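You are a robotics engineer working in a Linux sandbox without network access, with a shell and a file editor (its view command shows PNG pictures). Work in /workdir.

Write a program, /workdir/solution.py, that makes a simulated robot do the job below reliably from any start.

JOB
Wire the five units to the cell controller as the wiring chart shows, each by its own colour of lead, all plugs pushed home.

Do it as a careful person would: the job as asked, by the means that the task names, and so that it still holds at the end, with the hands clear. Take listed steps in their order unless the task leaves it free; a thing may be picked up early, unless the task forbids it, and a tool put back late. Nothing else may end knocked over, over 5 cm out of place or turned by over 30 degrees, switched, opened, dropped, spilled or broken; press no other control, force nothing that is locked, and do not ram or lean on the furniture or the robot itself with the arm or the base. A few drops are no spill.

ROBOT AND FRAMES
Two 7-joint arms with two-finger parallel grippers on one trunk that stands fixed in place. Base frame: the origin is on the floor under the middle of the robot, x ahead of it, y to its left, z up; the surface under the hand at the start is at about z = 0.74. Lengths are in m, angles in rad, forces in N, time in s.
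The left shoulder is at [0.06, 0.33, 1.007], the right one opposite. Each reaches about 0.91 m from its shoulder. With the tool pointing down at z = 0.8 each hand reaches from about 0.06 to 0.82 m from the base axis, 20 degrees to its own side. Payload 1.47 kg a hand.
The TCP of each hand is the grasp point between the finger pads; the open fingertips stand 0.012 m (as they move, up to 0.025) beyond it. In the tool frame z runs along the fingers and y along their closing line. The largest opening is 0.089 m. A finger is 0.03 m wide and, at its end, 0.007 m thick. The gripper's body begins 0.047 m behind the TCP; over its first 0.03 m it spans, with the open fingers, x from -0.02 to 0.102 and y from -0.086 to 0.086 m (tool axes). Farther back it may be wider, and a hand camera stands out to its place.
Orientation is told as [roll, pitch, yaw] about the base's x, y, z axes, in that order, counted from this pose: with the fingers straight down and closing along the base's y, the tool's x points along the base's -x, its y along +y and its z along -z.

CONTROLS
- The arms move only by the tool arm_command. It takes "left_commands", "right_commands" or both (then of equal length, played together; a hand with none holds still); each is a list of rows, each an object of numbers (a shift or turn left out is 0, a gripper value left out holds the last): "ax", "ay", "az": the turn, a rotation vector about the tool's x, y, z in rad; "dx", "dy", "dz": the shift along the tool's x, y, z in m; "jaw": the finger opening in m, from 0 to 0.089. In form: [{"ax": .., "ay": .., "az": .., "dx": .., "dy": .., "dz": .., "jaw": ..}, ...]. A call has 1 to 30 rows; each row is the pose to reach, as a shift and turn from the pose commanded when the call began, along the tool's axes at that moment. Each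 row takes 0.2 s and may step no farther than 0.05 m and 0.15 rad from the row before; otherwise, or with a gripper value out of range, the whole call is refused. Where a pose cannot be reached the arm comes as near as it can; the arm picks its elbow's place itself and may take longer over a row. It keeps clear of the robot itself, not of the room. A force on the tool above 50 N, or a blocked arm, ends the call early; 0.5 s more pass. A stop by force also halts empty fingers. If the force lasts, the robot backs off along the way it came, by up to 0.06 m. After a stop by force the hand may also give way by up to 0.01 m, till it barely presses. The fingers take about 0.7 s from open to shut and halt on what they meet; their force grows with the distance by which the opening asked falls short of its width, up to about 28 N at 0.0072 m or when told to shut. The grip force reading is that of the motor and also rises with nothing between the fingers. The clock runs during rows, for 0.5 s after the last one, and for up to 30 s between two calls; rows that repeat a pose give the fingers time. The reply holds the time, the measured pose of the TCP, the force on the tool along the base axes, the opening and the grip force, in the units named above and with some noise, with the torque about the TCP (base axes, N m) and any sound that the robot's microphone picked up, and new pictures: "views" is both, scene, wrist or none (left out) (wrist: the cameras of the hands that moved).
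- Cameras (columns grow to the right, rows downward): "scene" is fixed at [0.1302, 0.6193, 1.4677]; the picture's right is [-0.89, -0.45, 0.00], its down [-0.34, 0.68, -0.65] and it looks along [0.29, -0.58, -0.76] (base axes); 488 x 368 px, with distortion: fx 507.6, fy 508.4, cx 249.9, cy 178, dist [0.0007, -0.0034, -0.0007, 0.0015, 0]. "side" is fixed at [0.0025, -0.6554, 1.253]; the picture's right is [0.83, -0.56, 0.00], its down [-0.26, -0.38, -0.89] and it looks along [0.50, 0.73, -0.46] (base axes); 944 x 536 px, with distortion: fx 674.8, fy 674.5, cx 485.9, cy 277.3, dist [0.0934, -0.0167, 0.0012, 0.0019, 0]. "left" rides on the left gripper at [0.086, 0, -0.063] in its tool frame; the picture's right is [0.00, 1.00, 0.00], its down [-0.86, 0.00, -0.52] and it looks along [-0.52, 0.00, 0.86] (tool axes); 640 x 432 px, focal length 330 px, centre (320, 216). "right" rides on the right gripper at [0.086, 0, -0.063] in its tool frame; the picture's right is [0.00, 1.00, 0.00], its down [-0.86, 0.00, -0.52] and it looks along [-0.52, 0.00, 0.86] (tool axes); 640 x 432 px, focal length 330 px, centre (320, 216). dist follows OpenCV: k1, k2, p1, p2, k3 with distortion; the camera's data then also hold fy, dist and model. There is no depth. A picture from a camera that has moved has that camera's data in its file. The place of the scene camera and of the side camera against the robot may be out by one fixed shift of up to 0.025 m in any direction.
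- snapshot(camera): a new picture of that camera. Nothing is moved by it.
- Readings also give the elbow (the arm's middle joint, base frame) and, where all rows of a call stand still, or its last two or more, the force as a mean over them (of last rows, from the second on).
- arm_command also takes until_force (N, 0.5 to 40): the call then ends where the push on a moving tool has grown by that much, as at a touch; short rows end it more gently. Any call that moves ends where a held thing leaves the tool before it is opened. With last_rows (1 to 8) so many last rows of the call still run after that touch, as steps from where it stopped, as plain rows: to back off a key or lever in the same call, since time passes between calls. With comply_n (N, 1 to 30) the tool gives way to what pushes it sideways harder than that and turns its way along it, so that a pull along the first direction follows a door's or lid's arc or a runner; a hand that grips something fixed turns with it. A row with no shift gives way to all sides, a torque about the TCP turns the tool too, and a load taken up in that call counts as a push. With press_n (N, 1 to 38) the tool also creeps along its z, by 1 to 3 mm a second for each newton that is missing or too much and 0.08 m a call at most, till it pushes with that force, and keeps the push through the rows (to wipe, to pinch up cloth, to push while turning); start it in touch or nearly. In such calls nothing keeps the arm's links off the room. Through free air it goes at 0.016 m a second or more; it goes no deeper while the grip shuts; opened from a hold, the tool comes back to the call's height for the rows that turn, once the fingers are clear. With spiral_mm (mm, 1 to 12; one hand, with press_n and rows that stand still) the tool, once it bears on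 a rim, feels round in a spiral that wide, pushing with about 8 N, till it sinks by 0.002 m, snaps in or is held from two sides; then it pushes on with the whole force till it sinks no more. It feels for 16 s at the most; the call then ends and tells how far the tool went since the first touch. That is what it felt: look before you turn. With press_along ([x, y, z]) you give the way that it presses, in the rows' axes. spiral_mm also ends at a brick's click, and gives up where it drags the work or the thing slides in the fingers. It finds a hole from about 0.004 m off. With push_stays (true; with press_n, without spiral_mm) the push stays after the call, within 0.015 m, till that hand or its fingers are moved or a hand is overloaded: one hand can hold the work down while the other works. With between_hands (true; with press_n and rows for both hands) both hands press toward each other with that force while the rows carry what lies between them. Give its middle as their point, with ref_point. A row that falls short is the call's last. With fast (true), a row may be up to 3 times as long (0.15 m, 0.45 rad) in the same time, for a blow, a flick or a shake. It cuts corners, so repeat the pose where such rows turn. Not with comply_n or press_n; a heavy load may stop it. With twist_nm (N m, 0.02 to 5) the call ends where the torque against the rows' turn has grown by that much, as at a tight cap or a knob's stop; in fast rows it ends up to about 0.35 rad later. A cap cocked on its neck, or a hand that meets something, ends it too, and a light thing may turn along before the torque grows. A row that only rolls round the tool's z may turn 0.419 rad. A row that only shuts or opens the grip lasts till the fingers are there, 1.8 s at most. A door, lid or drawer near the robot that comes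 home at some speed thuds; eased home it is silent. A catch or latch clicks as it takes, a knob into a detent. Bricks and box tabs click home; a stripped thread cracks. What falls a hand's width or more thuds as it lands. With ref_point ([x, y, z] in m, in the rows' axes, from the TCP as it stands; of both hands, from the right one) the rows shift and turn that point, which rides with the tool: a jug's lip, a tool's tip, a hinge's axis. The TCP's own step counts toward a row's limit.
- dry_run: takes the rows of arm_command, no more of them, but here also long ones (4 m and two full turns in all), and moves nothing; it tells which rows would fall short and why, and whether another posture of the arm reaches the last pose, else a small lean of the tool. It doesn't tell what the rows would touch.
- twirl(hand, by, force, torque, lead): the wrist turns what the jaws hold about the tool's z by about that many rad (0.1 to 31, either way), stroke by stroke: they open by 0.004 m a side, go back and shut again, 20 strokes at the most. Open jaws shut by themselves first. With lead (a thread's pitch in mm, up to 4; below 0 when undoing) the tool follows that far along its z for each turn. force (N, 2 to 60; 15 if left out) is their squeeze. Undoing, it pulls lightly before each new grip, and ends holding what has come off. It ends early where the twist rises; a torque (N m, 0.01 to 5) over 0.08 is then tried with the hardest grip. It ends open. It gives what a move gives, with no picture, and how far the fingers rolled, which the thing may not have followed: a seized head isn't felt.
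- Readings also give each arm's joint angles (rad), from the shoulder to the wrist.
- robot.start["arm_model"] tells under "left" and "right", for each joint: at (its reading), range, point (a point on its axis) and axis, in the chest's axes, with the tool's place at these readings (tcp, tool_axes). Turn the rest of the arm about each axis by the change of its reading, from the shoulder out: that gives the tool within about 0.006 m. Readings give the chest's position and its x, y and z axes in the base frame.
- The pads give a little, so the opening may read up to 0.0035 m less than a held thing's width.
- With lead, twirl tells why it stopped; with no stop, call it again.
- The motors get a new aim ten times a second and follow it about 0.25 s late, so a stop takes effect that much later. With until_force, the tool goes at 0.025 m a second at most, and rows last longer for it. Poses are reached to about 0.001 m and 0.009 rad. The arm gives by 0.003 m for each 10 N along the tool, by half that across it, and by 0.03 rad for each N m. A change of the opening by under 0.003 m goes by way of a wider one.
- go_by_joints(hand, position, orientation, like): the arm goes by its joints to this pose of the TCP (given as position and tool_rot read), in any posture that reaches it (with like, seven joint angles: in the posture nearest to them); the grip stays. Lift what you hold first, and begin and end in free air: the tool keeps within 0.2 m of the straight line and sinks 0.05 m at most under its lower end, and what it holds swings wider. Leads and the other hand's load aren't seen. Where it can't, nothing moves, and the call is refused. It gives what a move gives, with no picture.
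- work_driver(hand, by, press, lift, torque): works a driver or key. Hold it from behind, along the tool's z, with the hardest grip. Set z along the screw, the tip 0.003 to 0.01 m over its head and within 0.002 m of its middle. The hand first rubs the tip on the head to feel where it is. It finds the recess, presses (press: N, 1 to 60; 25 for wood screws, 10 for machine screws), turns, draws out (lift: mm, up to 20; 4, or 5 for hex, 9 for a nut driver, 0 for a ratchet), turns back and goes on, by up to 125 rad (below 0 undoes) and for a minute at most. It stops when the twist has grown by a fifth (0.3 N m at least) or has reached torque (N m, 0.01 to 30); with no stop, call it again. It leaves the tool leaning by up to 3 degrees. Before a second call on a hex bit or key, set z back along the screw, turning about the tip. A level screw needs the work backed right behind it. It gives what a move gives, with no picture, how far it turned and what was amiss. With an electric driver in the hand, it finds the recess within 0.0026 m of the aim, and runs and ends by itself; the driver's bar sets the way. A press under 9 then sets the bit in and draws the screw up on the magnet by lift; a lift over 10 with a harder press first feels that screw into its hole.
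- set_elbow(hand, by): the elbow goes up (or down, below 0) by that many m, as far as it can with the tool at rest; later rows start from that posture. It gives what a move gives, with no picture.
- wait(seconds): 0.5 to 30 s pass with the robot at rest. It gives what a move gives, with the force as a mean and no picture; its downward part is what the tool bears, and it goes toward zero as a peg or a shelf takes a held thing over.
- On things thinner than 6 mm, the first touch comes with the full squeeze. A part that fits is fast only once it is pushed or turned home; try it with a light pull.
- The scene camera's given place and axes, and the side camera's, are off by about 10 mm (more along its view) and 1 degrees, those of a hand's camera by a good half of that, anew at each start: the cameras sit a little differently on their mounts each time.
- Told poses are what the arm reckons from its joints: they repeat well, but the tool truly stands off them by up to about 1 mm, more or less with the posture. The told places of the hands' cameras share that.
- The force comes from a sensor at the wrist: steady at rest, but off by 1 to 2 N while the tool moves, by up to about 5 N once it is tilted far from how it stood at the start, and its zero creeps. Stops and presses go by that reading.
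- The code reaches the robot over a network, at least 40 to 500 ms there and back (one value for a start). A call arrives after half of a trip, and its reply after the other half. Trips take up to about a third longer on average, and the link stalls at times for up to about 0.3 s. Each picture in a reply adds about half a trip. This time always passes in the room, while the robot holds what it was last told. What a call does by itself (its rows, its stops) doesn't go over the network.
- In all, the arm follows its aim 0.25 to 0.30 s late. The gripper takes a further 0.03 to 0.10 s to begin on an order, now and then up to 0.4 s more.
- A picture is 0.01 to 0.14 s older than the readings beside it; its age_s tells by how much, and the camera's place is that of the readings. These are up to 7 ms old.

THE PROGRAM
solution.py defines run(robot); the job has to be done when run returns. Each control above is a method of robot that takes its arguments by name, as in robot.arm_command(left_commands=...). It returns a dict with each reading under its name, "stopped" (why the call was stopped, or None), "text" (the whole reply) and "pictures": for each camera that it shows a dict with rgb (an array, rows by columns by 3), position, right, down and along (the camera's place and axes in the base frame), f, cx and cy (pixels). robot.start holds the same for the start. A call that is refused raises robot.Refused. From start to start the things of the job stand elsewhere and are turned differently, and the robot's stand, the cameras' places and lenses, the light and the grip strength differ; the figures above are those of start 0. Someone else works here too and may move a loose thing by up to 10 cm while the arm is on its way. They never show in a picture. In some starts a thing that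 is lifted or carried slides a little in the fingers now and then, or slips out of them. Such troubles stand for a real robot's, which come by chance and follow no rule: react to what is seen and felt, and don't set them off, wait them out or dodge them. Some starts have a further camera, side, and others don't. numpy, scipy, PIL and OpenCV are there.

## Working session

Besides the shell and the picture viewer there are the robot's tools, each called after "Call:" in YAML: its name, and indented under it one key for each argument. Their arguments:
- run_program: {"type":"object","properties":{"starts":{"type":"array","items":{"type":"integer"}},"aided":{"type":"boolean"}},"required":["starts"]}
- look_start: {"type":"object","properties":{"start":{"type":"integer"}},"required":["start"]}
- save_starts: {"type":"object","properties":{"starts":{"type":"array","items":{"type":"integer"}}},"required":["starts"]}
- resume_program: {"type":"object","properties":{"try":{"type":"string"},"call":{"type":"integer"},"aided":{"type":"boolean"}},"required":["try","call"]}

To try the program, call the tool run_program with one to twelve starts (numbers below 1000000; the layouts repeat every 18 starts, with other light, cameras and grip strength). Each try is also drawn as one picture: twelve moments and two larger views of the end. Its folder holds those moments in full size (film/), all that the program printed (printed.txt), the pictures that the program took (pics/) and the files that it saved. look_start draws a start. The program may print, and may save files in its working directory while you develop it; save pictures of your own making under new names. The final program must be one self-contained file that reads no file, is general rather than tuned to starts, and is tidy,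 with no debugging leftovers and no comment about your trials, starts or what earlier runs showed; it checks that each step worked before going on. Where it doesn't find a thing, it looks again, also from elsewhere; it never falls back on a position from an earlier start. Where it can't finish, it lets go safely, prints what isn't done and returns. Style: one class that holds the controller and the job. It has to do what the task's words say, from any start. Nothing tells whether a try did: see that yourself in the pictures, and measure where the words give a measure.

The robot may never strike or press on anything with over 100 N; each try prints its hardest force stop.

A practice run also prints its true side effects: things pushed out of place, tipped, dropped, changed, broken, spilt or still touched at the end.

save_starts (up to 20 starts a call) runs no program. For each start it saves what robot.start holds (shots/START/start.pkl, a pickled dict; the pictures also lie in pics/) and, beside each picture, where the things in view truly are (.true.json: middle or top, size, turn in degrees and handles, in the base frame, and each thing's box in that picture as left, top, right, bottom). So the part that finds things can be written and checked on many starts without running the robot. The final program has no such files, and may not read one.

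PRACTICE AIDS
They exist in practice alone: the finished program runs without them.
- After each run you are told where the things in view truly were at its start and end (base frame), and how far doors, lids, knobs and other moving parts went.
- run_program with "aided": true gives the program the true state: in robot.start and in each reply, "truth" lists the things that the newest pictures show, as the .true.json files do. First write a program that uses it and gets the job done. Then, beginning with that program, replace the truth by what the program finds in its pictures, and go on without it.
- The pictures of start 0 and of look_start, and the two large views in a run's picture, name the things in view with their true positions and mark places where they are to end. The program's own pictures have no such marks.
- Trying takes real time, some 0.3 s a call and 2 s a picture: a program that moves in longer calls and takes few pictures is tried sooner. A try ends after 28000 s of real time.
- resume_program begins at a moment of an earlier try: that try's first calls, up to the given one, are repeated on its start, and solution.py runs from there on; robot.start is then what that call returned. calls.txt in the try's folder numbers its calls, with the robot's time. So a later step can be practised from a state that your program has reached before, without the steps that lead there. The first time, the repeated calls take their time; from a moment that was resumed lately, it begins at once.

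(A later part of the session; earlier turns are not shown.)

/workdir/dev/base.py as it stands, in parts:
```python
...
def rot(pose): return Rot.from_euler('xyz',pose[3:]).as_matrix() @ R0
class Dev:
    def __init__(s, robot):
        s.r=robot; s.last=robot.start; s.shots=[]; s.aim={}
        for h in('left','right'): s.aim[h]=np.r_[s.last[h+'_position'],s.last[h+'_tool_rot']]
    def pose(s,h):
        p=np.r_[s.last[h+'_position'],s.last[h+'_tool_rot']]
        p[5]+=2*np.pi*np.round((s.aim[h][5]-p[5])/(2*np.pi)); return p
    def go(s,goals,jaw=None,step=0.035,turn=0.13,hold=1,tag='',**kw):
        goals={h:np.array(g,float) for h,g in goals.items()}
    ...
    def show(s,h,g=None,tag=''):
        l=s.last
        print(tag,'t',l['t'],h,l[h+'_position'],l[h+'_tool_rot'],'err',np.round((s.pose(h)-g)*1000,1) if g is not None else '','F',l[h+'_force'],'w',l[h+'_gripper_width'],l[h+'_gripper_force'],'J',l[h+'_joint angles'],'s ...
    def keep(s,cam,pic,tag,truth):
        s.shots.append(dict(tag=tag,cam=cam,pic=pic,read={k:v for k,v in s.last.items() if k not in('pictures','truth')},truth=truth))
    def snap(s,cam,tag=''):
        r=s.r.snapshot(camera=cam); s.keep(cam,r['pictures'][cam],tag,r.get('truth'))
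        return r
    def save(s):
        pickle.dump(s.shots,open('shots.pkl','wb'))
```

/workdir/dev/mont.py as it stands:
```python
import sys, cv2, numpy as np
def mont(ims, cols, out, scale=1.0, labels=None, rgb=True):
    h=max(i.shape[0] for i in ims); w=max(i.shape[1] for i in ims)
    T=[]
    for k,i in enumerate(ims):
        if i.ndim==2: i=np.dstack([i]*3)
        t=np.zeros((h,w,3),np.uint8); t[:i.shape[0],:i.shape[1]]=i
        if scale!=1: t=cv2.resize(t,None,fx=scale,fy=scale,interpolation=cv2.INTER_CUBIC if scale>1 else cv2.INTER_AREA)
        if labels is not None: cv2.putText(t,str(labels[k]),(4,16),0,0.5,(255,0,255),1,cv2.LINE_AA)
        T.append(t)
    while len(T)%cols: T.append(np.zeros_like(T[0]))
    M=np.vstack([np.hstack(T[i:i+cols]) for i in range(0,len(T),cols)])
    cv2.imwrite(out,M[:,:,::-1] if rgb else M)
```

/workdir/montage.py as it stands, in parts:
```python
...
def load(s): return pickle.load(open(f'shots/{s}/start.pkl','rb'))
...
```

View /workdir/tmp/a.png

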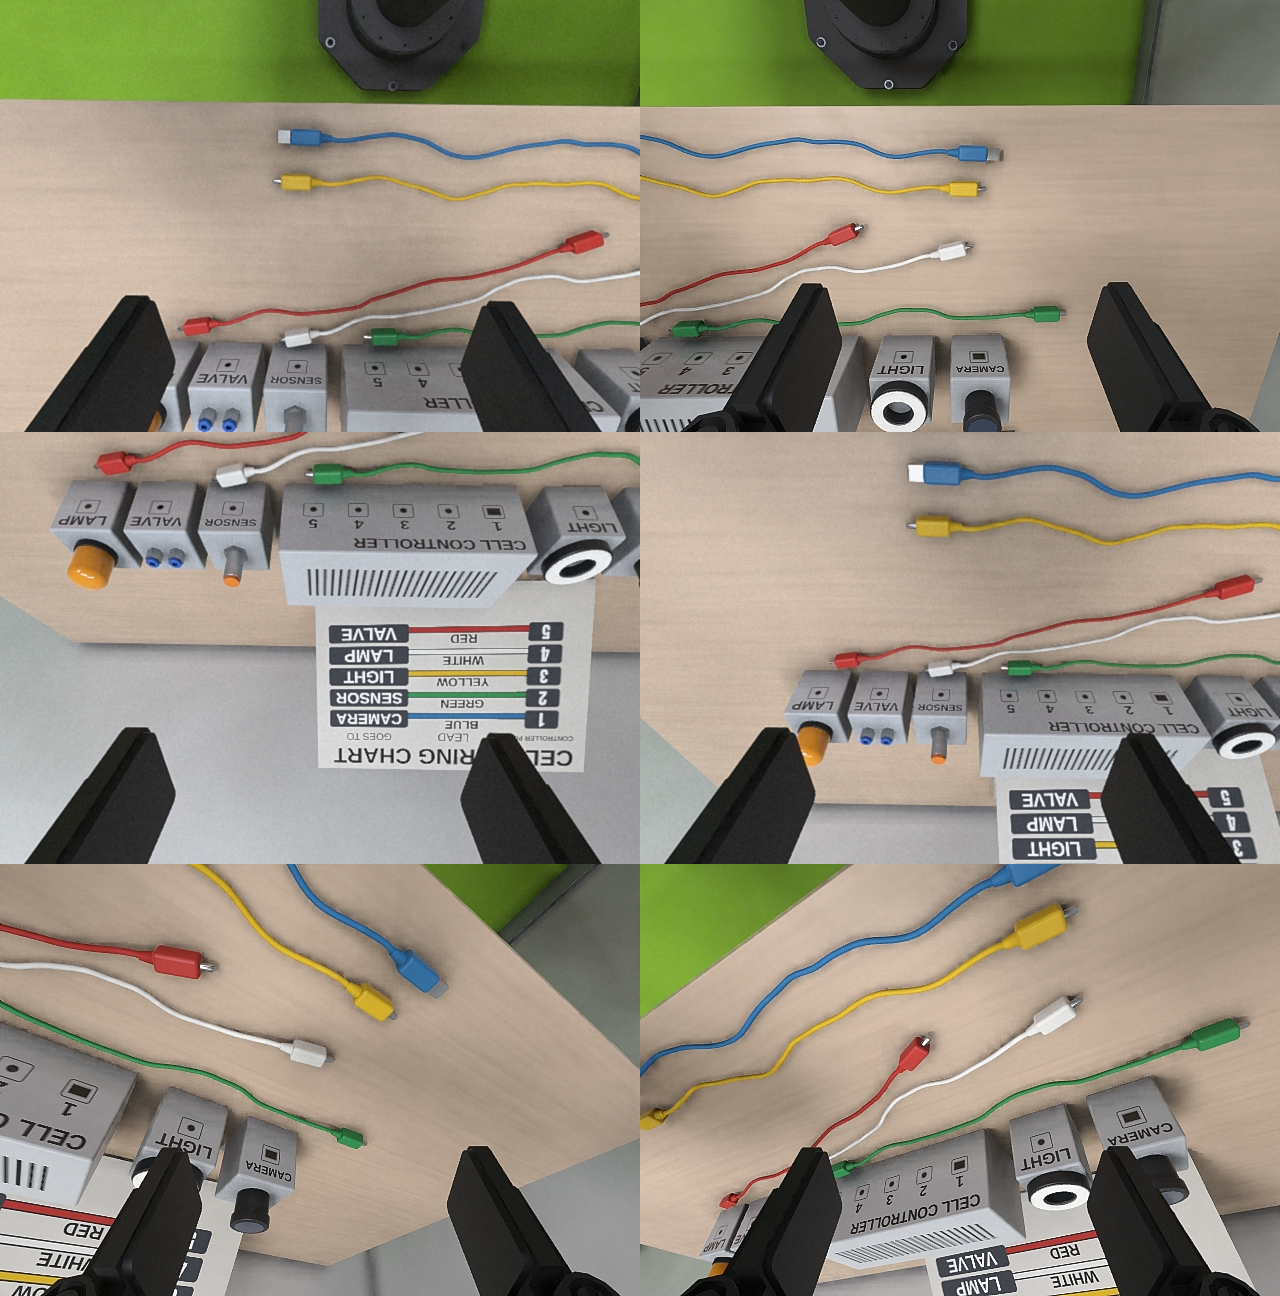

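```bash
cd /workdir; cat > dev/sock.py <<'E'
import numpy as np, cv2, pickle, time
from types import SimpleNamespace as NS
from scipy.spatial.transform import Rotation as Rot
from scipy.optimize import least_squares
from scipy import ndimage
TABLE=0.74; SOCKET_Z=TABLE+0.0385
def cam(pic,c):
    A=np.array([pic['right'],pic['down'],pic['along']]).T
    return pic['position']+A@c[:3], A@Rot.from_rotvec(c[3:6]).as_matrix()
def proj(pic,c,X):
    t,A=cam(pic,c); q=(X-t)@A
    return pic['f']*q[...,:2]/np.maximum(q[...,2:],1e-3)+[pic['cx']-.5,pic['cy']-.5]
def rays(pic,c,uv):
    t,A=cam(pic,c); uv=np.asarray(uv,float)
    q=np.concatenate([(uv-[pic['cx']-.5,pic['cy']-.5])/pic['f'],np.ones(uv.shape[:-1]+(1,))],-1)
    return t,q@A.T
def onplane(pic,c,uv,z):
    t,d=rays(pic,c,uv); return t+d*((z-t[2])/d[...,2:])
def sample(im,uv):
    uv=uv.astype(np.float32)
    return cv2.remap(im,uv[...,0],uv[...,1],cv2.INTER_LINEAR,borderMode=cv2.BORDER_REPLICATE)
STEP=0.0005
def stencil(kind,blur):
    a,b=np.meshgrid(np.arange(-128,129)*STEP/5,np.arange(-118,119)*STEP/5)
    hole=(np.hypot(a,b)<0.00325) if kind=='round' else (abs(a)<0.0067)&(abs(b)<0.0047)
    rim=abs(np.maximum(abs(a)-0.0103,abs(b)-0.0091))<0.0003
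    t=1-np.maximum(hole,0.8*rim).astype(np.float32)
    return cv2.GaussianBlur(t,(0,0),sigmaX=blur[0]/STEP*5,sigmaY=blur[1]/STEP*5)[3::5,3::5].copy()
def find_sockets(pic,c,side=np.array([0,1.,0])):
    g=cv2.cvtColor(pic['rgb'],cv2.COLOR_RGB2GRAY).astype(np.float32)
    lg=np.log(g+8)
    cands=[]
    for s in (1.3,2.6,5):
        d=cv2.GaussianBlur(lg,(0,0),s*2)-cv2.GaussianBlur(lg,(0,0),s)
        pk=(d==cv2.dilate(d,np.ones((7,7))))&(d>0.06)
        v,u=np.nonzero(pk); cands+=list(zip(u,v))
    out=[]
    t,_=cam(pic,c)
    a,b=np.meshgrid(np.arange(-33,34)*STEP,np.arange(-31,32)*STEP)
    for uv in cands:
        P=onplane(pic,c,uv,SOCKET_Z)
        if not(0.25<P[0]<0.8 and abs(P[1])<0.7) or P[0]<t[0]+0.05: continue
        X=P+a[...,None]*side+b[...,None]*[0,0,1]
        q=proj(pic,c,X)
        if q.min()<-2 or q[...,0].max()>641 or q[...,1].max()>433: continue
        patch=sample(g,q)
        px=(STEP/np.linalg.norm(q[31,34]-q[31,33]),STEP/np.linalg.norm(q[32,33]-q[31,33]))
        best=None
        for kind in('round','flat'):
            T=stencil(kind,(0.7*px[0],0.7*px[1]))
            m=cv2.matchTemplate(patch,T,cv2.TM_CCOEFF_NORMED)
            _,sc,_,(i,j)=cv2.minMaxLoc(m)
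            if 0<i<m.shape[1]-1 and 0<j<m.shape[0]-1 and(best is None or sc>best[0]):
                di=0.5*(m[j,i-1]-m[j,i+1])/(m[j,i-1]-2*sc+m[j,i+1]); dj=0.5*(m[j-1,i]-m[j+1,i])/(m[j-1,i]-2*sc+m[j+1,i])
                best=(sc,kind,P+(i+di-8)*STEP*side+(j+dj-8)*STEP*np.array([0,0,1]))
        if best and best[0]>0.6:
            uv2=proj(pic,c,best[2]); out.append(NS(score=best[0],kind=best[1],uv=uv2,at=onplane(pic,c,uv2,SOCKET_Z)))
    out.sort(key=lambda o:-o.score); keep=[]
    for o in out:
        if all(np.linalg.norm(o.at-k.at)>0.008 for k in keep): keep.append(o)
    return keep
if __name__=='__main__':
  for st in (0,1,4,8,10,15):
    S=pickle.load(open(f'runs/004_start{st}/shots.pkl','rb'))
    t0=time.time(); obs=[]; pts=[]
    for k,s in enumerate(S):
        F=find_sockets(s['pic'],np.zeros(6))
        if st==4: print(s['cam'],s['tag'],' '.join(f'{o.kind[0]}{o.score:.2f}({o.at[0]:.3f},{o.at[1]:.3f})' for o in sorted(F,key=lambda o:o.at[1])))
        for o in F:
            if o.score<0.8: continue
            d=[np.hypot((o.at-p)[0]*0.5,(o.at-p)[1]) for p in pts]
            if not d or min(d)>0.022: pts.append(o.at); j=len(pts)-1
            else: j=int(np.argmin(d))
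            obs.append((k,j,o.uv))
    def res(x):
        P=x[12:].reshape(-1,3); r=[]
        for k,j,uv in obs:
            c=x[:6] if S[k]['cam']=='left' else x[6:12]
            r+=list(proj(S[k]['pic'],c,P[j])-uv)
        return np.r_[r,x[:12]/np.tile([.005]*3+[.01]*3,2)*0.3,(P[:,2]-SOCKET_Z)/0.01]
    s=least_squares(res,np.r_[np.zeros(12),np.ravel(pts)],loss='soft_l1',f_scale=0.5)
    P=s.x[12:].reshape(-1,3); o=np.argsort(-P[:,1]); P=P[o]
    print(st,'time',round(time.time()-t0,1),'n',len(obs),'rms',np.sqrt(np.mean(s.fun[:2*len(obs)]**2)).round(2),'cam',np.round(s.x[:12]*1000,1))
    print('   x',np.round(P[:,0]*1000,1),'\n   y0',P[0,1].round(4),'dy',np.round(np.diff(P[:,1])*1000,1),'\n   z',np.round(P[:,2]*1000,1))
E
python3 dev/sock.py
```

```text
0 time 69.7 n 64 rms 0.16 cam [-3.8  0.7  5.6  1.3 16.2  1.2 -3.4 -3.1  1.7 -9.7 -6.6  2.6]
   x [453.8 453.9 454.1 454.3 454.5 454.9 455.  455.1 455.3 457.4 455.5 457.9] 
   y0 0.3198 dy [-85.4 -92.9 -45.8 -45.6 -45.8 -45.9 -82.8 -74.8  -2.6 -72.2  -2.6] 
   z [779.1 779.2 779.5 779.5 779.6 779.5 779.5 779.7 779.8 778.5 779.9 778.5]
1 time 54.8 n 65 rms 0.16 cam [  1.6  -1.7   2.3 -12.1  11.9   6.3   3.    1.   -3.8  -1.2  12.4   0.7]
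   x [454.8 454.8 454.9 454.8 454.8 454.7 454.8 454.8 454.8 454.9] 
   y0 0.2698 dy [-84.8 -92.8 -45.9 -45.9 -46.1 -46.  -82.9 -74.8 -74.9] 
   z [780.7 780.6 780.4 780.6 780.3 780.4 780.3 780.2 780.3 780.2]
right plugs f0.60(0.501,-0.334) r0.94(0.557,-0.301) f0.61(0.488,-0.248) f0.60(0.353,-0.241) r0.95(0.559,-0.224) f0.61(0.360,-0.223) f0.62(0.491,-0.220) f0.60(0.489,-0.191) r0.91(0.561,-0.138) f0.63(0.535,-0.134) r0.90(0.562,-0.090) f0.62(0.582,-0.082) f0.62(0.611,-0.070) f0.61(0.449,-0.053) f0.63(0.539,0.112)
left plugs f0.65(0.504,-0.094) r0.87(0.549,-0.089) f0.62(0.504,-0.078) r0.86(0.548,-0.044) r0.90(0.548,0.138) f0.91(0.547,0.221) f0.68(0.356,0.222) f0.61(0.487,0.286) f0.66(0.487,0.297)
right chart f0.66(0.598,-0.410) r0.94(0.545,-0.370) r0.95(0.546,-0.295) f0.63(0.567,-0.248) r0.96(0.547,-0.220) r0.94(0.548,-0.136) f0.66(0.522,-0.124) r0.93(0.548,-0.090) f0.60(0.600,-0.082) r0.93(0.549,-0.042) r0.96(0.549,0.005) f0.64(0.521,0.010) f0.96(0.550,0.053) f0.62(0.486,0.117) r0.95(0.551,0.150)
left chart r0.84(0.553,-0.139) f0.63(0.506,-0.103) r0.81(0.553,-0.093) r0.84(0.553,-0.048) r0.86(0.553,-0.002) f0.92(0.553,0.043) r0.87(0.553,0.135) f0.61(0.658,0.202) f0.90(0.553,0.219) f0.61(0.497,0.233) f0.66(0.490,0.287)
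right over f0.66(0.619,-0.410) r0.95(0.552,-0.375) f0.64(0.515,-0.370) f0.61(0.489,-0.330) f0.62(0.661,-0.305) r0.93(0.553,-0.299) f0.65(0.582,-0.246) r0.94(0.555,-0.222) f0.61(0.477,-0.216) f0.61(0.583,-0.202) f0.60(0.495,-0.202) r0.93(0.557,-0.136) f0.60(0.500,-0.133) f0.66(0.525,-0.125) f0.62(0.500,-0.124) f0.62(0.521,-0.093) r0.89(0.558,-0.088) f0.61(0.586,-0.079) f0.64(0.499,-0.077) f0.60(0.521,-0.046) r0.96(0.560,-0.040) f0.61(0.523,-0.011) r0.91(0.561,0.009) f0.63(0.523,0.047) f0.98(0.562,0.058) r0.92(0.565,0.158)
left over r0.92(0.550,-0.135) f0.61(0.575,-0.111) f0.66(0.496,-0.091) r0.89(0.550,-0.089) r0.84(0.549,-0.044) r0.82(0.549,0.001) f0.60(0.512,0.013) f0.92(0.549,0.046) f0.61(0.514,0.125) r0.82(0.548,0.137) f0.67(0.406,0.209) f0.85(0.548,0.221) f0.64(0.486,0.245) f0.65(0.479,0.295)
right yaw+ f0.70(0.647,-0.455) r0.95(0.557,-0.377) r0.92(0.560,-0.301) r0.93(0.562,-0.224) f0.63(0.350,-0.188) r0.94(0.565,-0.137) f0.67(0.525,-0.120) r0.91(0.566,-0.088) r0.91(0.568,-0.039)
left yaw+ f0.93(0.550,0.044) r0.83(0.549,0.135) f0.67(0.345,0.186) f0.62(0.480,0.213) f0.90(0.548,0.218) f0.64(0.473,0.270)
right yaw- r0.95(0.554,-0.305) r0.95(0.556,-0.228) r0.96(0.558,-0.142) f0.62(0.519,-0.134) r0.95(0.559,-0.094) f0.62(0.595,-0.081) r0.94(0.560,-0.046) f0.61(0.513,-0.015) r0.93(0.561,0.003) f0.97(0.562,0.053) f0.62(0.516,0.086) f0.63(0.347,0.141) r0.93(0.565,0.153) f0.63(0.485,0.256) f0.63(0.724,0.272) f0.66(0.709,0.288)
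left yaw- f0.73(0.625,-0.482) r0.92(0.545,-0.352) f0.62(0.508,-0.245) f0.61(0.479,-0.236) f0.70(0.352,-0.144) r0.84(0.547,-0.086) r0.84(0.547,-0.042) r0.84(0.548,0.002) f0.91(0.548,0.047) r0.82(0.548,0.137) f0.91(0.549,0.219)
right near f0.64(0.680,-0.477) r0.95(0.552,-0.378) r0.94(0.558,-0.226) r0.93(0.562,-0.139) r0.92(0.564,-0.090) f0.61(0.616,-0.079) r0.90(0.565,-0.041) f0.94(0.569,0.061)
left near r0.82(0.549,-0.088) r0.84(0.549,-0.043) f0.82(0.548,0.046) f0.67(0.727,0.118) r0.82(0.548,0.136) f0.66(0.728,0.141) f0.88(0.547,0.218) f0.60(0.464,0.272)
4 time 41.0 n 75 rms 0.22 cam [  1.    1.   -4.7 -11.9  -1.    3.    1.6   0.7  11.3  -5.5 -10.9 -13.3]
   x [555.  555.2 555.1 555.2 555.2 555.1 554.8 555.3 555.3 554.9] 
   y0 0.221 dy [-84.8 -93.  -45.9 -46.  -45.9 -45.9 -82.8 -75.  -74.6] 
   z [781.2 781.1 781.1 781.2 781.  781.1 781.3 780.8 780.8 780.9]
8 time 57.1 n 65 rms 0.18 cam [ 2.1  2.6  2.  -1.4 -4.8  0.9 -5.6 -5.5 -5.7 -0.2  7.6 -0.1]
   x [454.  454.  454.4 454.5 454.5 454.5 454.5 454.6 454.6 454.6] 
   y0 0.2702 dy [-84.6 -92.8 -45.9 -46.  -46.3 -46.1 -83.2 -75.  -75. ] 
   z [781.2 781.1 780.5 780.4 780.3 780.1 780.1 779.8 779.7 779.6]
10 time 50.7 n 75 rms 0.14 cam [ 0.8  0.1 -1.9  6.4 -5.3  0.2 -1.7  1.  -7.6  3.2 -7.8  9. ]
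   x [554.8 554.2 554.5 554.7 554.8 555.  555.  555.  554.4 554.4] 
   y0 0.2702 dy [-84.9 -92.7 -46.  -45.9 -46.2 -46.1 -83.2 -75.1 -75.1] 
   z [780.3 780.6 780.4 780.3 780.2 780.  779.9 779.8 780.1 780. ]
15 time 47.8 n 65 rms 0.24 cam [ 5.6  5.4 -8.4  0.2  2.1  6.4 -3.5 -0.6  5.5  0.6 13.7  0.7]
   x [455.9 455.8 455.7 455.4 455.3 455.3 455.1 455.1 455.  455. ] 
   y0 0.3708 dy [-85.7 -93.1 -45.9 -45.9 -45.9 -45.8 -82.6 -74.5 -74.4] 
   z [779.9 780.4 780.1 780.7 780.9 781.  781.  780.9 780.6 780.4]
```

```bash
cd /workdir; python3 - <<'E'
s=open('dev/base.py').read()
s=s.replace("class Dev:","LOG=open('log.txt','w')\ndef log(*a): print(*a,file=LOG,flush=True)\nclass Dev:").replace("        print(tag,'t'","        log(tag,'t'")
s=s.replace("'J',l[h+'_joint angles'],'stop',l['stopped'])","'T',l[h+'_torque'],'stop',l['stopped'],{k:v for k,v in l.items() if not k.startswith(('left','right','chest')) and k not in('t','text','stopped','truth','pictures')})")
s=s.replace("'err',np.round((s.pose(h)-g)*1000,1) if g is not None else '',","'err',np.round((s.pose(h)-g)[:3]*1000,1) if g is not None else '',")
open('dev/base.py','w').write(s)
E
cat dev/base.py > solution.py; cat >> solution.py <<'E'
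def run(robot):
    d=Dev(robot)
    def tr(col):
        t=d.snap('scene','truth')['truth']
        t=t['things'] if isinstance(t,dict) else t
        for x in t:
            if x['name']==col+' plug': log('   TRUTH',x)
    H='left'
    d.go({'right':[0.33,-0.33,1.0,0,0,0]})
    for jaw in (0.06,0.03,0.015,0.0):
        d.go({H:[0.29,0.40,0.775,0,0,0.8]},jaw=jaw,hold=3,tag='pre')
        d.go({H:[0.29,0.40,0.745,0,0,0.8]},step=0.002,until_force=4,hold=0,tag=f'touch{jaw}')
    d.go({H:[0.29,0.40,0.82,0,0,0.8]},jaw=0.032)
    hd=np.radians(95); p=np.array([0.379,0.293])-0.0035*np.array([np.cos(hd),np.sin(hd)])
    d.go({H:[*p,0.82,0,0,hd]},hold=2,views='wrist',tag='above')
    d.go({H:[*p,0.769,0,0,hd]},step=0.01,hold=2,views='wrist',tag='down')
    d.go({H:[*p,0.769,0,0,hd]},jaw=0.0,hold=4,views='wrist',tag='shut')
    d.go({H:[*p,0.83,0,0,hd]},step=0.015,hold=2,views='wrist',tag='lift')
    tr('white')
    sock=np.array([0.455,0.004,0.780]); zt=0.769-0.7475+0.780
    d.go({H:[0.405,sock[1],0.83,0,0,0]},step=0.02,hold=2,views='wrist',tag='carry')
    d.snap('side','carry')
    d.go({H:[0.415,sock[1],zt,0,0,0]},step=0.015,hold=2,views='wrist',tag='pre')
    tr('white')
    for x in np.arange(0.424,0.4425,0.001):
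        r=d.go({H:[x,sock[1],zt,0,0,0]},hold=2,tag='in%.3f'%x)
        if abs(r[H+'_force'][0])>30: break
    log(r['text'])
    d.snap(H,'in'); d.snap('side','in')
    tr('white')
    for k in range(8):
        x-=0.001
        r=d.go({H:[x,sock[1],zt,0,0,0]},hold=2,tag='out%.3f'%x)
    tr('white')
    d.go({H:[0.44,sock[1],zt,0,0,0]},step=0.001,until_force=20,hold=2,tag='again')
    d.go({H:d.aim[H]},jaw=0.028,hold=3,tag='open',views='wrist')
    d.go({H:d.aim[H]+[-0.005,0,0.05,0,0,0]},step=0.015,tag='up',views='wrist')
    d.go({H:[0.36,0.05,0.98,0,0.1,0]},jaw=0.089,tag='view',views='wrist')
    d.snap('side','end')
    tr('white')
    d.save()
E
```

```text
(no output)
```

Call:
run_program:
  starts: [0]
  aided: true

```text
start 0: the program ran to its end; ended at 93 s after 56 calls; force stops 0; side effects: none; picture: runs/005_start0/film.png
truly, at the start (base frame, m): blue lead middle [0.223, 0.045, 0.743]; blue plug middle [0.217, 0.261, 0.747], turned 1.0 degrees; blue plug middle [0.228, -0.171, 0.747], turned -179.0 degrees; yellow lead middle [0.285, -0.031, 0.743]; yellow plug middle [0.286, 0.184, 0.747], turned 0.0 degrees; yellow plug middle [0.284, -0.245, 0.747], turned -180.0 degrees; green lead middle [0.326, 0.099, 0.743]; green plug middle [0.343, 0.313, 0.747], turned -6.0 degrees; green plug middle [0.335, -0.115, 0.747], turned -170.0 degrees; red lead middle [0.367, -0.017, 0.743]; red plug middle [0.356, 0.197, 0.747], turned 3.0 degrees; red plug middle [0.377, -0.232, 0.747], turned -177.0 degrees; white lead middle [0.399, 0.079, 0.743]; white plug middle [0.379, 0.293, 0.747], turned 5.0 degrees; white plug middle [0.419, -0.134, 0.747], turned -175.0 degrees; wiring chart middle [0.715, -0.02, 0.873], turned -91.0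 degrees
truly, at the end (base frame, m): blue lead middle [0.223, 0.045, 0.743]; blue plug middle [0.217, 0.261, 0.747], turned 1.0 degrees; blue plug middle [0.228, -0.171, 0.747], turned -179.0 degrees; yellow lead middle [0.285, -0.031, 0.743]; yellow plug middle [0.286, 0.184, 0.747], turned 0.0 degrees; yellow plug middle [0.284, -0.245, 0.747], turned -180.0 degrees; green lead middle [0.326, 0.099, 0.743]; green plug middle [0.343, 0.313, 0.747], turned -6.0 degrees; green plug middle [0.334, -0.116, 0.747], turned -171.0 degrees; red lead middle [0.366, -0.017, 0.743]; red plug middle [0.356, 0.197, 0.747], turned 3.0 degrees; red plug middle [0.377, -0.232, 0.747], turned -177.0 degrees; white lead middle [0.346, -0.064, 0.756]; white plug middle [0.44, 0.004, 0.78], turned -90.0 degrees; white plug middle [0.439, -0.212, 0.747], turned -142.0 degrees; wiring chart middle [0.715, -0.02, 0.873], turned -91.0 degrees
```

```bash
cd /workdir; cut -c1-260 runs/005_start0/log.txt | grep -v '^right\|^left_\|^chest'; python3 - <<'E'
import pickle,sys,cv2
sys.path.insert(0,'dev')
from mont import *
S=pickle.load(open('runs/005_start0/shots.pkl','rb'))
S=[s for s in S if s['tag']!='truth']
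print([(i,s['cam'],s['tag']) for i,s in enumerate(S)])
L=[s for s in S if s['cam']=='left']
mont([s['pic']['rgb'] for s in L if s['tag'] in('down','shut','pre','in','up','view')],2,'tmp/a.png',labels=['down','shut','pre','in','up','view'])
mont([s['pic']['rgb'] for s in S if s['cam']=='side'][1:],1,'tmp/b.png')
E
```

```text
 t 2.4 right [0.3291, -0.3305, 0.9996] [0.002, 0.0, 0.0] err [-0.9 -0.5 -0.4] F [0.2, -0.3, -0.1] w 0.0888 0.0 T [0.04, 0.02, 0.01] stop None {}
pre t 6.1 left [0.29, 0.4003, 0.7749] [-0.002, -0.006, 0.799] err [ 0.   0.3 -0.1] F [0.3, -0.1, 0.0] w 0.06 0.1 T [0.01, 0.04, 0.0] stop None {}
touch0.06 t 8.9 left [0.2911, 0.4004, 0.7607] [-0.002, -0.006, 0.799] err [ 1.1  0.4 15.7] F [0.6, -0.3, 0.6] w 0.06 0.1 T [0.02, 0.09, 0.02] stop stopped in row 10 (left hand): the force on the tool changed by as much as was asked; the commanded pose now lies
pre t 10.6 left [0.2893, 0.4004, 0.775] [0.002, 0.004, 0.799] err [-0.7  0.4  0. ] F [0.5, 0.1, 0.0] w 0.03 0.0 T [-0.01, 0.07, 0.0] stop None {}
touch0.03 t 13.0 left [0.29, 0.3997, 0.7648] [0.002, 0.004, 0.799] err [ 0.  -0.3 19.8] F [0.0, 0.0, 1.0] w 0.03 0.1 T [0.0, 0.0, 0.01] stop stopped in row 8 (left hand): the force on the tool changed by as much as was asked; the commanded pose now lies on the
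pre t 14.7 left [0.2896, 0.4, 0.7749] [0.0, 0.002, 0.801] err [-0.4  0.  -0.1] F [0.1, 0.1, 0.1] w 0.0149 0.0 T [-0.02, 0.02, 0.0] stop None {}
touch0.015 t 17.1 left [0.29, 0.4003, 0.765] [0.0, 0.002, 0.801] err [ 0.   0.3 20. ] F [0.4, 0.2, 0.5] w 0.0149 0.0 T [0.0, 0.04, 0.0] stop stopped in row 8 (left hand): the force on the tool changed by as much as was asked; the commanded pose now lies on the
pre t 18.7 left [0.29, 0.3998, 0.7747] [0.0, 0.002, 0.801] err [ 0.  -0.2 -0.3] F [0.4, -0.2, -0.2] w 0.0 22.9 T [0.03, 0.06, 0.01] stop None {}
touch0.0 t 21.2 left [0.2899, 0.3999, 0.7641] [0.0, 0.002, 0.801] err [-0.1 -0.1 19.1] F [0.4, 0.5, 1.1] w 0.0 22.1 T [-0.04, 0.04, 0.0] stop stopped in row 8 (left hand): the force on the tool changed by as much as was asked; the commanded pose now lies on th
 t 22.6 left [0.289, 0.4001, 0.8197] [-0.004, -0.004, 0.799] err [-1.   0.1 -0.3] F [0.4, 0.0, 0.1] w 0.032 0.1 T [-0.01, 0.06, 0.01] stop None {}
above t 25.3 left [0.3786, 0.2891, 0.82] [0.0, -0.005, 1.658] err [-0.7 -0.4  0. ] F [0.0, -0.3, 0.3] w 0.032 0.0 T [0.04, -0.02, 0.02] stop None {}
down t 27.9 left [0.3782, 0.2897, 0.769] [0.0, -0.005, 1.658] err [-1.1  0.2  0. ] F [0.3, -0.1, 0.4] w 0.032 0.1 T [0.02, 0.04, 0.01] stop None {}
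shut t 30.4 left [0.3783, 0.2897, 0.7692] [0.0, -0.005, 1.658] err [-1.   0.2  0.2] F [0.5, 0.1, 0.7] w 0.0152 27.8 T [-0.01, 0.05, 0.0] stop None {}
lift t 32.8 left [0.3789, 0.2896, 0.8297] [0.0, -0.005, 1.658] err [-0.4  0.1 -0.3] F [0.0, -0.1, -0.1] w 0.0152 27.9 T [0.02, 0.0, 0.0] stop None {}
   TRUTH {'name': 'white plug', 'centre': [0.379, 0.293, 0.808], 'size': [0.015, 0.015, 0.05], 'yaw': 5.0, 'tilt': 90, 'foot_top_z': [0.801, 0.816]}
   TRUTH {'name': 'white plug', 'centre': [0.418, -0.126, 0.747], 'size': [0.015, 0.015, 0.05], 'yaw': -175.0, 'tilt': 90, 'foot_top_z': [0.74, 0.755]}
carry t 37.7 left [0.4037, 0.0038, 0.8286] [0.004, -0.003, 0.001] err [-1.3 -0.2 -1.4] F [0.2, 0.2, -0.2] w 0.0152 27.3 T [-0.02, 0.03, 0.0] stop None {}
pre t 40.3 left [0.4141, 0.0041, 0.8009] [0.005, -0.003, 0.001] err [-0.9  0.1 -0.6] F [0.3, 0.2, -0.2] w 0.0152 27.9 T [-0.02, 0.04, -0.01] stop None {}
   TRUTH {'name': 'white plug', 'centre': [0.418, 0.003, 0.78], 'size': [0.015, 0.015, 0.05], 'yaw': -90.0, 'tilt': 90, 'foot_top_z': [0.772, 0.787]}
   TRUTH {'name': 'white plug', 'centre': [0.439, -0.212, 0.747], 'size': [0.015, 0.015, 0.05], 'yaw': -143.0, 'tilt': 90, 'foot_top_z': [0.74, 0.755]}
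in0.424 t 42.4 left [0.4234, 0.0042, 0.8004] [0.005, -0.003, 0.001] err [-0.6  0.2 -1.1] F [0.4, 0.1, 0.3] w 0.0152 27.4 T [-0.02, 0.06, 0.0] stop None {}
in0.425 t 43.9 left [0.4247, 0.0037, 0.8003] [0.005, -0.003, 0.001] err [-0.3 -0.3 -1.2] F [0.1, 0.3, 0.1] w 0.0152 27.6 T [-0.05, 0.0, 0.0] stop None {}
in0.426 t 45.4 left [0.4247, 0.0037, 0.8003] [0.005, -0.003, 0.001] err [-1.3 -0.3 -1.2] F [0.2, 0.3, 0.1] w 0.0152 27.6 T [-0.04, 0.01, 0.0] stop None {}
in0.427 t 46.9 left [0.4255, 0.004, 0.8001] [0.005, -0.003, 0.001] err [-1.5  0.  -1.4] F [0.1, 0.1, 0.4] w 0.0152 27.7 T [-0.01, 0.0, 0.0] stop None {}
in0.428 t 48.3 left [0.4266, 0.0045, 0.8013] [0.007, -0.004, 0.005] err [-1.4  0.5 -0.2] F [-2.0, 2.5, 2.9] w 0.0152 27.8 T [0.05, -0.02, 0.07] stop None {}
in0.429 t 49.8 left [0.4272, 0.0046, 0.8013] [0.007, -0.002, 0.003] err [-1.8  0.6 -0.2] F [-1.7, 1.6, 1.0] w 0.0152 27.9 T [0.06, 0.03, 0.05] stop None {}
in0.430 t 51.3 left [0.4279, 0.0045, 0.8015] [0.007, -0.002, 0.003] err [-2.1  0.5  0. ] F [-3.0, 2.0, 1.5] w 0.0152 27.3 T [0.06, 0.04, 0.07] stop None {}
in0.431 t 52.8 left [0.4288, 0.0045, 0.8015] [0.009, -0.002, 0.005] err [-2.2  0.5  0. ] F [-5.4, 3.5, 4.2] w 0.0152 28.2 T [0.1, 0.0, 0.11] stop None {}
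in0.432 t 54.2 left [0.4288, 0.0045, 0.8015] [0.009, -0.002, 0.005] err [-3.2  0.5  0. ] F [-5.3, 3.6, 4.2] w 0.0152 27.7 T [0.08, 0.02, 0.11] stop None {}
in0.433 t 55.7 left [0.4299, 0.0045, 0.8014] [0.009, 0.0, 0.003] err [-3.1  0.5 -0.1] F [-6.2, 3.3, 4.3] w 0.0152 27.8 T [0.08, 0.06, 0.1] stop None {}
in0.434 t 57.2 left [0.4303, 0.0045, 0.8014] [0.009, 0.0, 0.003] err [-3.7  0.5 -0.1] F [-7.2, 3.8, 4.9] w 0.0152 28.2 T [0.08, 0.09, 0.1] stop None {}
in0.435 t 58.6 left [0.4304, 0.0045, 0.8014] [0.009, 0.002, 0.003] err [-4.6  0.5 -0.1] F [-7.6, 3.7, 5.0] w 0.0152 28.3 T [0.11, 0.1, 0.1] stop None {}
in0.436 t 60.1 left [0.431, 0.0047, 0.8013] [0.011, 0.002, 0.003] err [-5.   0.7 -0.2] F [-9.8, 4.5, 6.4] w 0.0152 27.6 T [0.16, 0.04, 0.13] stop None {}
in0.437 t 61.6 left [0.4312, 0.0046, 0.8013] [0.01, 0.004, 0.003] err [-5.8  0.6 -0.2] F [-10.4, 4.9, 6.9] w 0.0152 28.1 T [0.15, 0.07, 0.14] stop None {}
in0.438 t 63.0 left [0.4316, 0.0045, 0.8015] [0.01, 0.004, 0.002] err [-6.4  0.5  0. ] F [-11.5, 4.8, 7.0] w 0.0152 27.5 T [0.13, 0.08, 0.14] stop None {}
in0.439 t 64.5 left [0.435, 0.0046, 0.8013] [0.01, 0.002, 0.003] err [-4.   0.6 -0.2] F [-8.9, 4.7, 6.3] w 0.0152 27.8 T [0.14, 0.05, 0.12] stop None {'heard': 'snap'}
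in0.440 t 65.9 left [0.4351, 0.0046, 0.8013] [0.01, 0.002, 0.003] err [-4.9  0.6 -0.2] F [-8.8, 4.7, 6.2] w 0.0152 27.6 T [0.14, 0.07, 0.12] stop None {}
in0.441 t 67.4 left [0.4358, 0.0046, 0.8013] [0.01, 0.002, 0.003] err [-5.2  0.6 -0.2] F [-9.7, 5.1, 6.8] w 0.0152 27.8 T [0.16, 0.06, 0.12] stop None {}
in0.442 t 68.9 left [0.4358, 0.0045, 0.8013] [0.01, 0.004, 0.003] err [-6.2  0.5 -0.2] F [-10.9, 5.4, 7.4] w 0.0152 28.0 T [0.16, 0.07, 0.11] stop None {}
t: 68.9
left joints allow a turn about the tool's z of: [1.222, -6.109]
   TRUTH {'name': 'white plug', 'centre': [0.44, 0.004, 0.78], 'size': [0.015, 0.015, 0.05], 'yaw': -90.0, 'tilt': 90, 'foot_top_z': [0.772, 0.788]}
   TRUTH {'name': 'white plug', 'centre': [0.439, -0.212, 0.747], 'size': [0.015, 0.015, 0.05], 'yaw': -142.0, 'tilt': 90, 'foot_top_z': [0.74, 0.755]}
out0.441 t 71.9 left [0.4358, 0.0045, 0.8013] [0.01, 0.004, 0.003] err [-5.2  0.5 -0.2] F [-11.1, 5.4, 7.1] w 0.0152 27.7 T [0.15, 0.04, 0.11] stop None {}
out0.440 t 73.4 left [0.4358, 0.0046, 0.8013] [0.009, 0.002, 0.003] err [-4.2  0.6 -0.2] F [-8.3, 4.0, 5.6] w 0.0152 28.1 T [0.15, 0.07, 0.08] stop None {}
out0.439 t 74.8 left [0.4358, 0.0046, 0.8013] [0.009, 0.002, 0.003] err [-3.2  0.6 -0.2] F [-6.0, 3.5, 3.4] w 0.0152 27.9 T [0.13, 0.07, 0.06] stop None {}
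out0.438 t 76.4 left [0.4358, 0.0047, 0.8012] [0.007, 0.0, 0.004] err [-2.2  0.7 -0.3] F [-3.2, 1.9, 1.8] w 0.0152 28.2 T [0.12, 0.05, 0.03] stop None {}
out0.437 t 77.8 left [0.4357, 0.0047, 0.8012] [0.007, -0.002, 0.004] err [-1.3  0.7 -0.3] F [-1.7, 2.1, 1.2] w 0.0152 27.9 T [0.1, 0.04, 0.04] stop None {}
out0.436 t 79.3 left [0.4357, 0.0046, 0.8012] [0.007, -0.002, 0.005] err [-0.3  0.6 -0.3] F [-0.2, 2.4, 0.8] w 0.0149 28.0 T [0.1, 0.01, 0.03] stop None {}
out0.435 t 80.8 left [0.4356, 0.0047, 0.8012] [0.005, -0.005, 0.005] err [ 0.6  0.7 -0.3] F [3.4, 1.2, -0.8] w 0.0149 27.8 T [0.07, 0.01, 0.01] stop None {}
out0.434 t 82.3 left [0.4356, 0.0047, 0.8012] [0.005, -0.005, 0.005] err [ 1.6  0.7 -0.3] F [3.4, 1.4, -0.9] w 0.0149 28.0 T [0.05, 0.01, 0.01] stop None {}
   TRUTH {'name': 'white plug', 'centre': [0.44, 0.004, 0.78], 'size': [0.015, 0.015, 0.05], 'yaw': -90.0, 'tilt': 90, 'foot_top_z': [0.772, 0.788]}
   TRUTH {'name': 'white plug', 'centre': [0.439, -0.212, 0.747], 'size': [0.015, 0.015, 0.05], 'yaw': -142.0, 'tilt': 90, 'foot_top_z': [0.74, 0.755]}
again t 85.5 left [0.4358, 0.0046, 0.8013] [0.009, 0.002, 0.004] err [-4.2  0.6 -0.2] F [-7.5, 4.4, 5.7] w 0.0149 28.5 T [0.13, 0.0, 0.1] stop None {}
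open t 87.7 left [0.4357, 0.0046, 0.8013] [0.009, 0.0, 0.004] err [-4.3  0.6 -0.2] F [0.0, 0.3, 0.2] w 0.0281 0.0 T [-0.05, -0.01, 0.0] stop None {}
up t 89.8 left [0.434, 0.0042, 0.8507] [0.003, -0.004, 0.0] err [-1.   0.2 -0.8] F [0.4, -0.1, 0.2] w 0.0281 0.0 T [0.01, 0.05, 0.0] stop None {}
view t 92.0 left [0.3584, 0.0494, 0.9797] [0.002, 0.096, -0.002] err [-1.6 -0.6 -0.3] F [0.0, -0.2, 0.3] w 0.0888 0.0 T [0.03, -0.01, -0.01] stop None {}
   TRUTH {'name': 'white plug', 'centre': [0.44, 0.004, 0.78], 'size': [0.015, 0.015, 0.05], 'yaw': -90.0, 'tilt': 90, 'foot_top_z': [0.772, 0.788]}
   TRUTH {'name': 'white plug', 'centre': [0.439, -0.212, 0.747], 'size': [0.015, 0.015, 0.05], 'yaw': -142.0, 'tilt': 90, 'foot_top_z': [0.74, 0.755]}
[(0, 'left', 'above'), (1, 'left', 'down'), (2, 'left', 'shut'), (3, 'left', 'lift'), (4, 'left', 'carry'), (5, 'side', 'carry'), (6, 'left', 'pre'), (7, 'left', 'in'), (8, 'side', 'in'), (9, 'left', 'open'), (10, 'left', 'up'), (11, 'left', 'view'), (12, 'side', 'end')]
```

View /workdir/tmp/a.png

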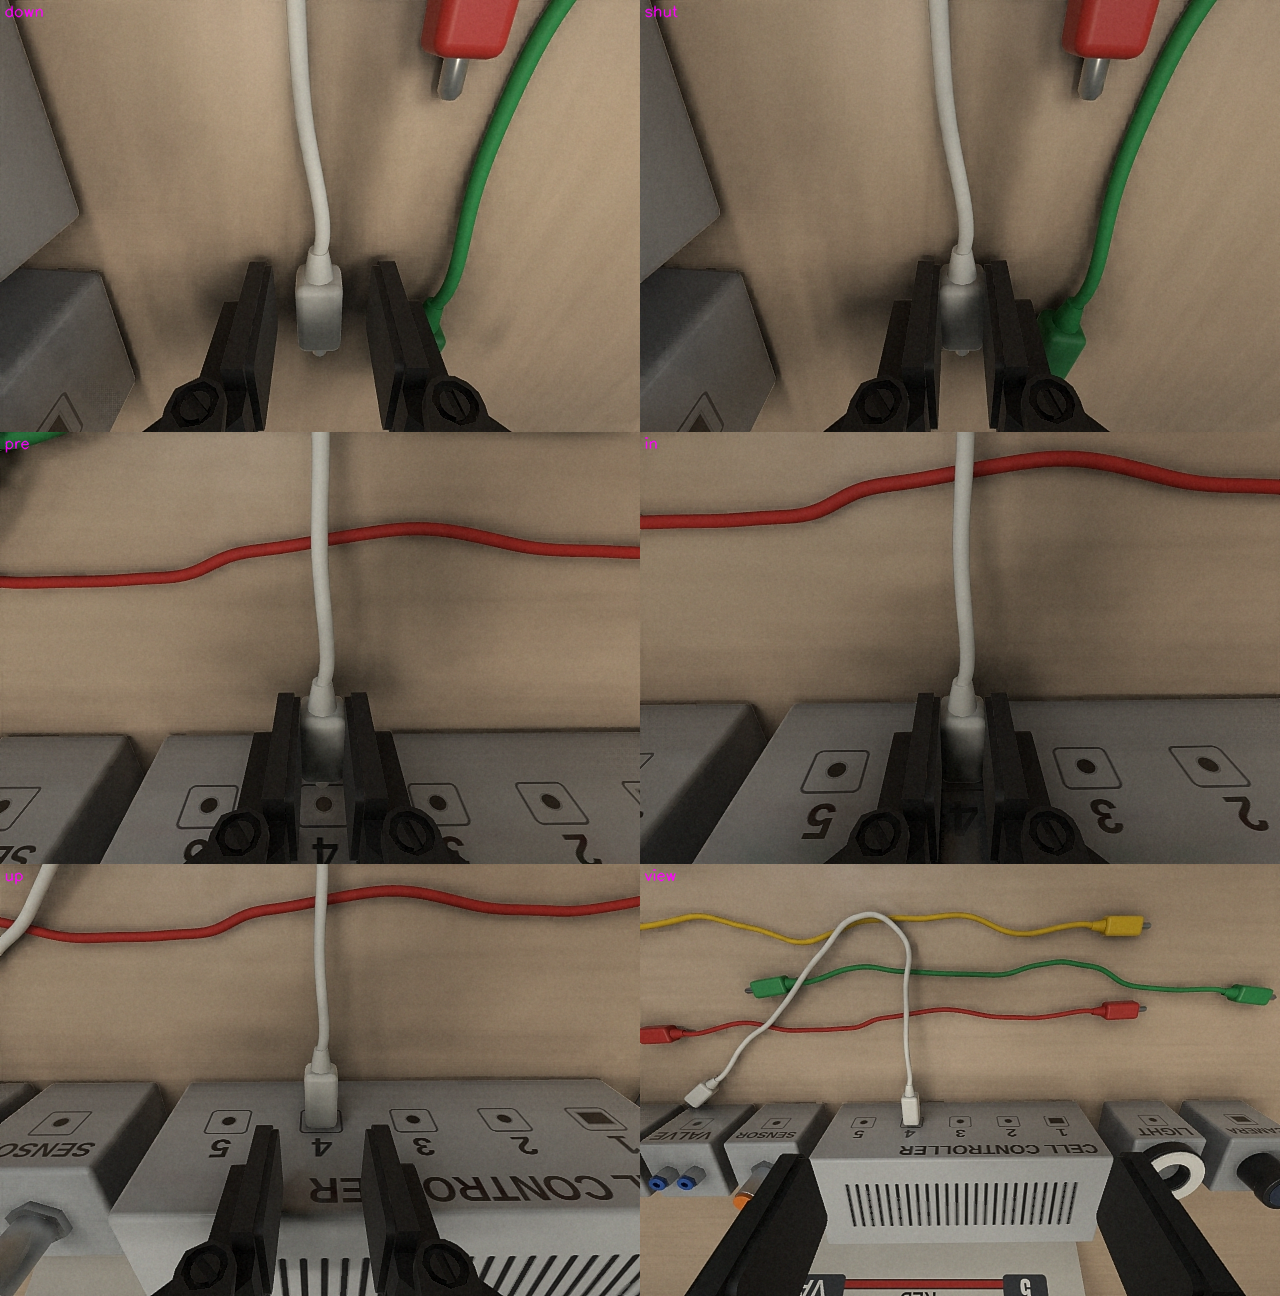

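View /workdir/tmp/b.png

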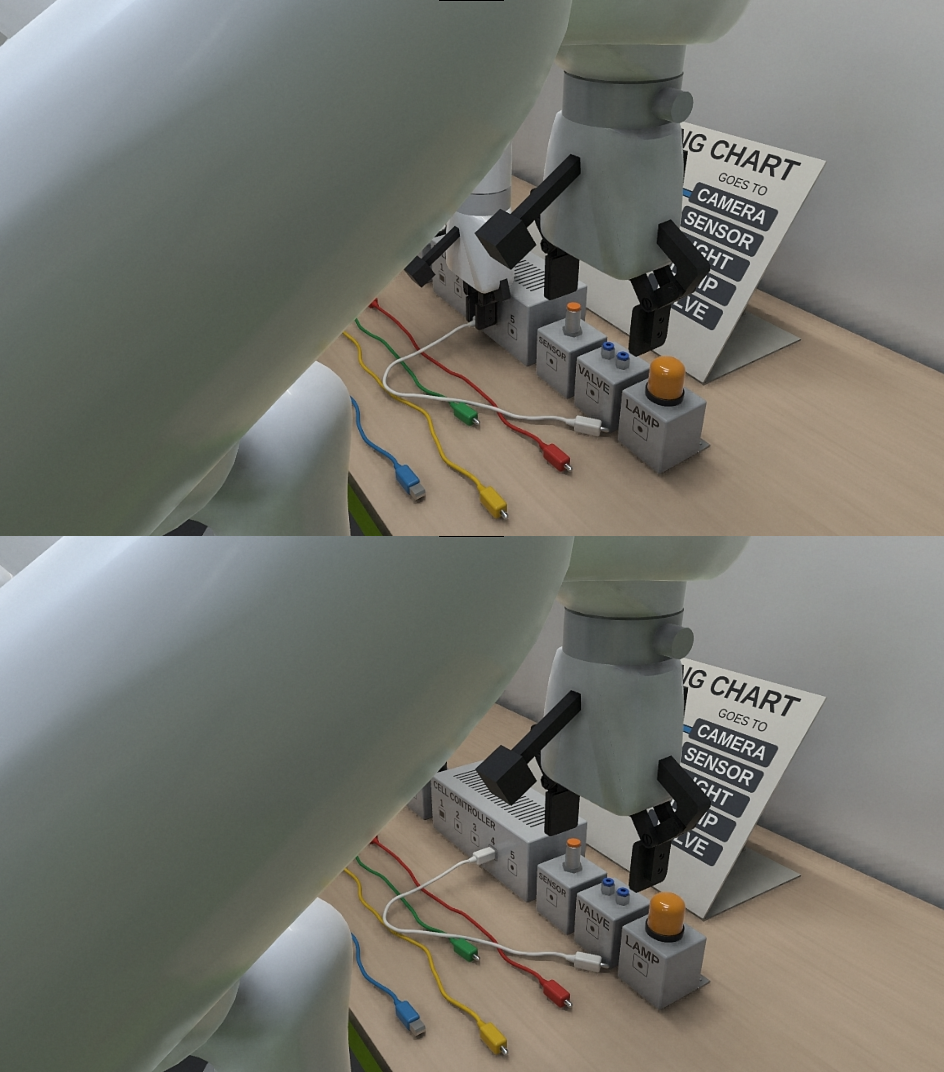

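```bash
cd /workdir; cat dev/base.py > solution.py; cat >> solution.py <<'E'
def run(robot):
    d=Dev(robot)
    quiet=d.show; d.show=lambda *a,**k:None
    def tr(col,tag=''):
        t=d.snap('scene','truth')['truth']
        t=t['things'] if isinstance(t,dict) else t
        log('   TRUTH',tag,[(x['centre'],x['yaw'],x['tilt'],x['foot_top_z']) for x in t if x['name']==col+' plug'])
    def tip(p,r,pi,y,L=0.0245):
        q=np.r_[p,r,pi,y].astype(float); q[:3]-=rot(q)[:,2]*L; return q
    H='right'
    d.go({'left':[0.33,0.36,1.0,0,0,0]})
    # reach near the base
    d.go({H:[0.3,-0.3,0.85,0,0,-1.57]},jaw=0.026)
    for x,y in((0.24,-0.31),(0.22,-0.31),(0.20,-0.31),(0.21,-0.26),(0.21,-0.23),(0.21,-0.2),(0.25,-0.38)):
        g=np.array([x,y,0.77]); v=rot(d.aim[H]).T@(g-d.aim[H][:3])
        r=robot.dry_run(right_commands=[dict(dx=v[0]*f,dy=v[1]*f,dz=v[2]*f) for f in(.25,.5,.75,1)])
        log(x,y,{k:v for k,v in r.items() if k!='truth'})
    # friction drag of white right plug (0.419,-0.134)
    ph=0.45
    d.go({H:tip([0.4225,-0.134,0.80],ph,0,-1.48)},jaw=0.0,hold=3)
    d.go({H:tip([0.4225,-0.134,0.765],ph,0,-1.48)},step=0.01)
    r=d.go({H:tip([0.4225,-0.134,0.750],ph,0,-1.48)},step=0.002,until_force=2,views='wrist',tag='touch'); quiet(H,None,'touch'); log(r['stopped'])
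    d.go({H:d.aim[H]+[0,0,-0.0012,0,0,0]},hold=2); quiet(H,None,'press'); tr('white')
    for k in range(3):
        d.go({H:d.aim[H]+[-0.007,0,0,0,0,0]},step=0.002,hold=1,views='wrist',tag='drag'); quiet(H,None,'drag'); tr('white')
    d.go({H:d.aim[H]+[0,0,0.04,0,0,0]},views='wrist',tag='after'); tr('white')
    # envelope
    for name,y,phs in(('ctrl',0.02,(0,10,15,20,25,30)),('valve',-0.2,(0,15,25)),('lamp',-0.275,(0,15,25))):
        for deg in phs:
            ph=np.radians(deg); z=0.74+0.02*np.sin(ph)+(0.0055 if deg==0 else 0.002)
            x0=0.385 if deg==0 else 0.40
            d.go({H:tip([x0,y,0.79],ph,0,-np.pi/2)},jaw=0.026,hold=2)
            d.go({H:tip([x0,y,z+0.004],ph,0,-np.pi/2)},step=0.015)
            r=d.go({H:tip([0.445,y,z+0.004],ph,0,-np.pi/2)},step=0.004,until_force=3)
            p=d.pose(H); t=p[:3]+rot(p)[:,2]*0.0245
            log(name,deg,'tip',np.round(t,4),'gap',round(0.455-t[0],4),r[H+'_force'],r[H+'_torque'],bool(r['stopped']))
            d.go({H:d.aim[H]+[-0.006,0,0,0,0,0]})
            d.go({H:d.aim[H]+[-0.02,0,0.045,0,0,0]})
    # thin side toward the controller
    for deg in(0,5,10):
        ph=-np.radians(deg)
        d.go({H:tip([0.40,0.02,0.79],0,ph,0)},jaw=0.0,hold=2)
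        d.go({H:tip([0.41,0.02,0.756],0,ph,0)},step=0.015)
        r=d.go({H:tip([0.45,0.02,0.756],0,ph,0)},step=0.004,until_force=3)
        p=d.pose(H); t=p[:3]+rot(p)[:,2]*0.0245
        log('thin',deg,'tip',np.round(t,4),'gap',round(0.455-t[0],4),r[H+'_force'],r[H+'_torque'],bool(r['stopped']))
        d.go({H:d.aim[H]+[-0.02,0,0.0,0,0,0]})
    # pictures of the right gripper by the left camera
    d.go({H:[0.36,-0.02,0.86,0,0,-np.pi/2]},jaw=0.026)
    d.go({'left':[0.36,0.22,0.98,0,-0.5,-np.pi/2+0.5]},hold=2,views='wrist',tag='grip')
    d.go({H:[0.36,-0.02,0.86,0,0,0]},jaw=0.026); d.snap('left','grip2')
    d.save()
E
```

```text
(no output)
```

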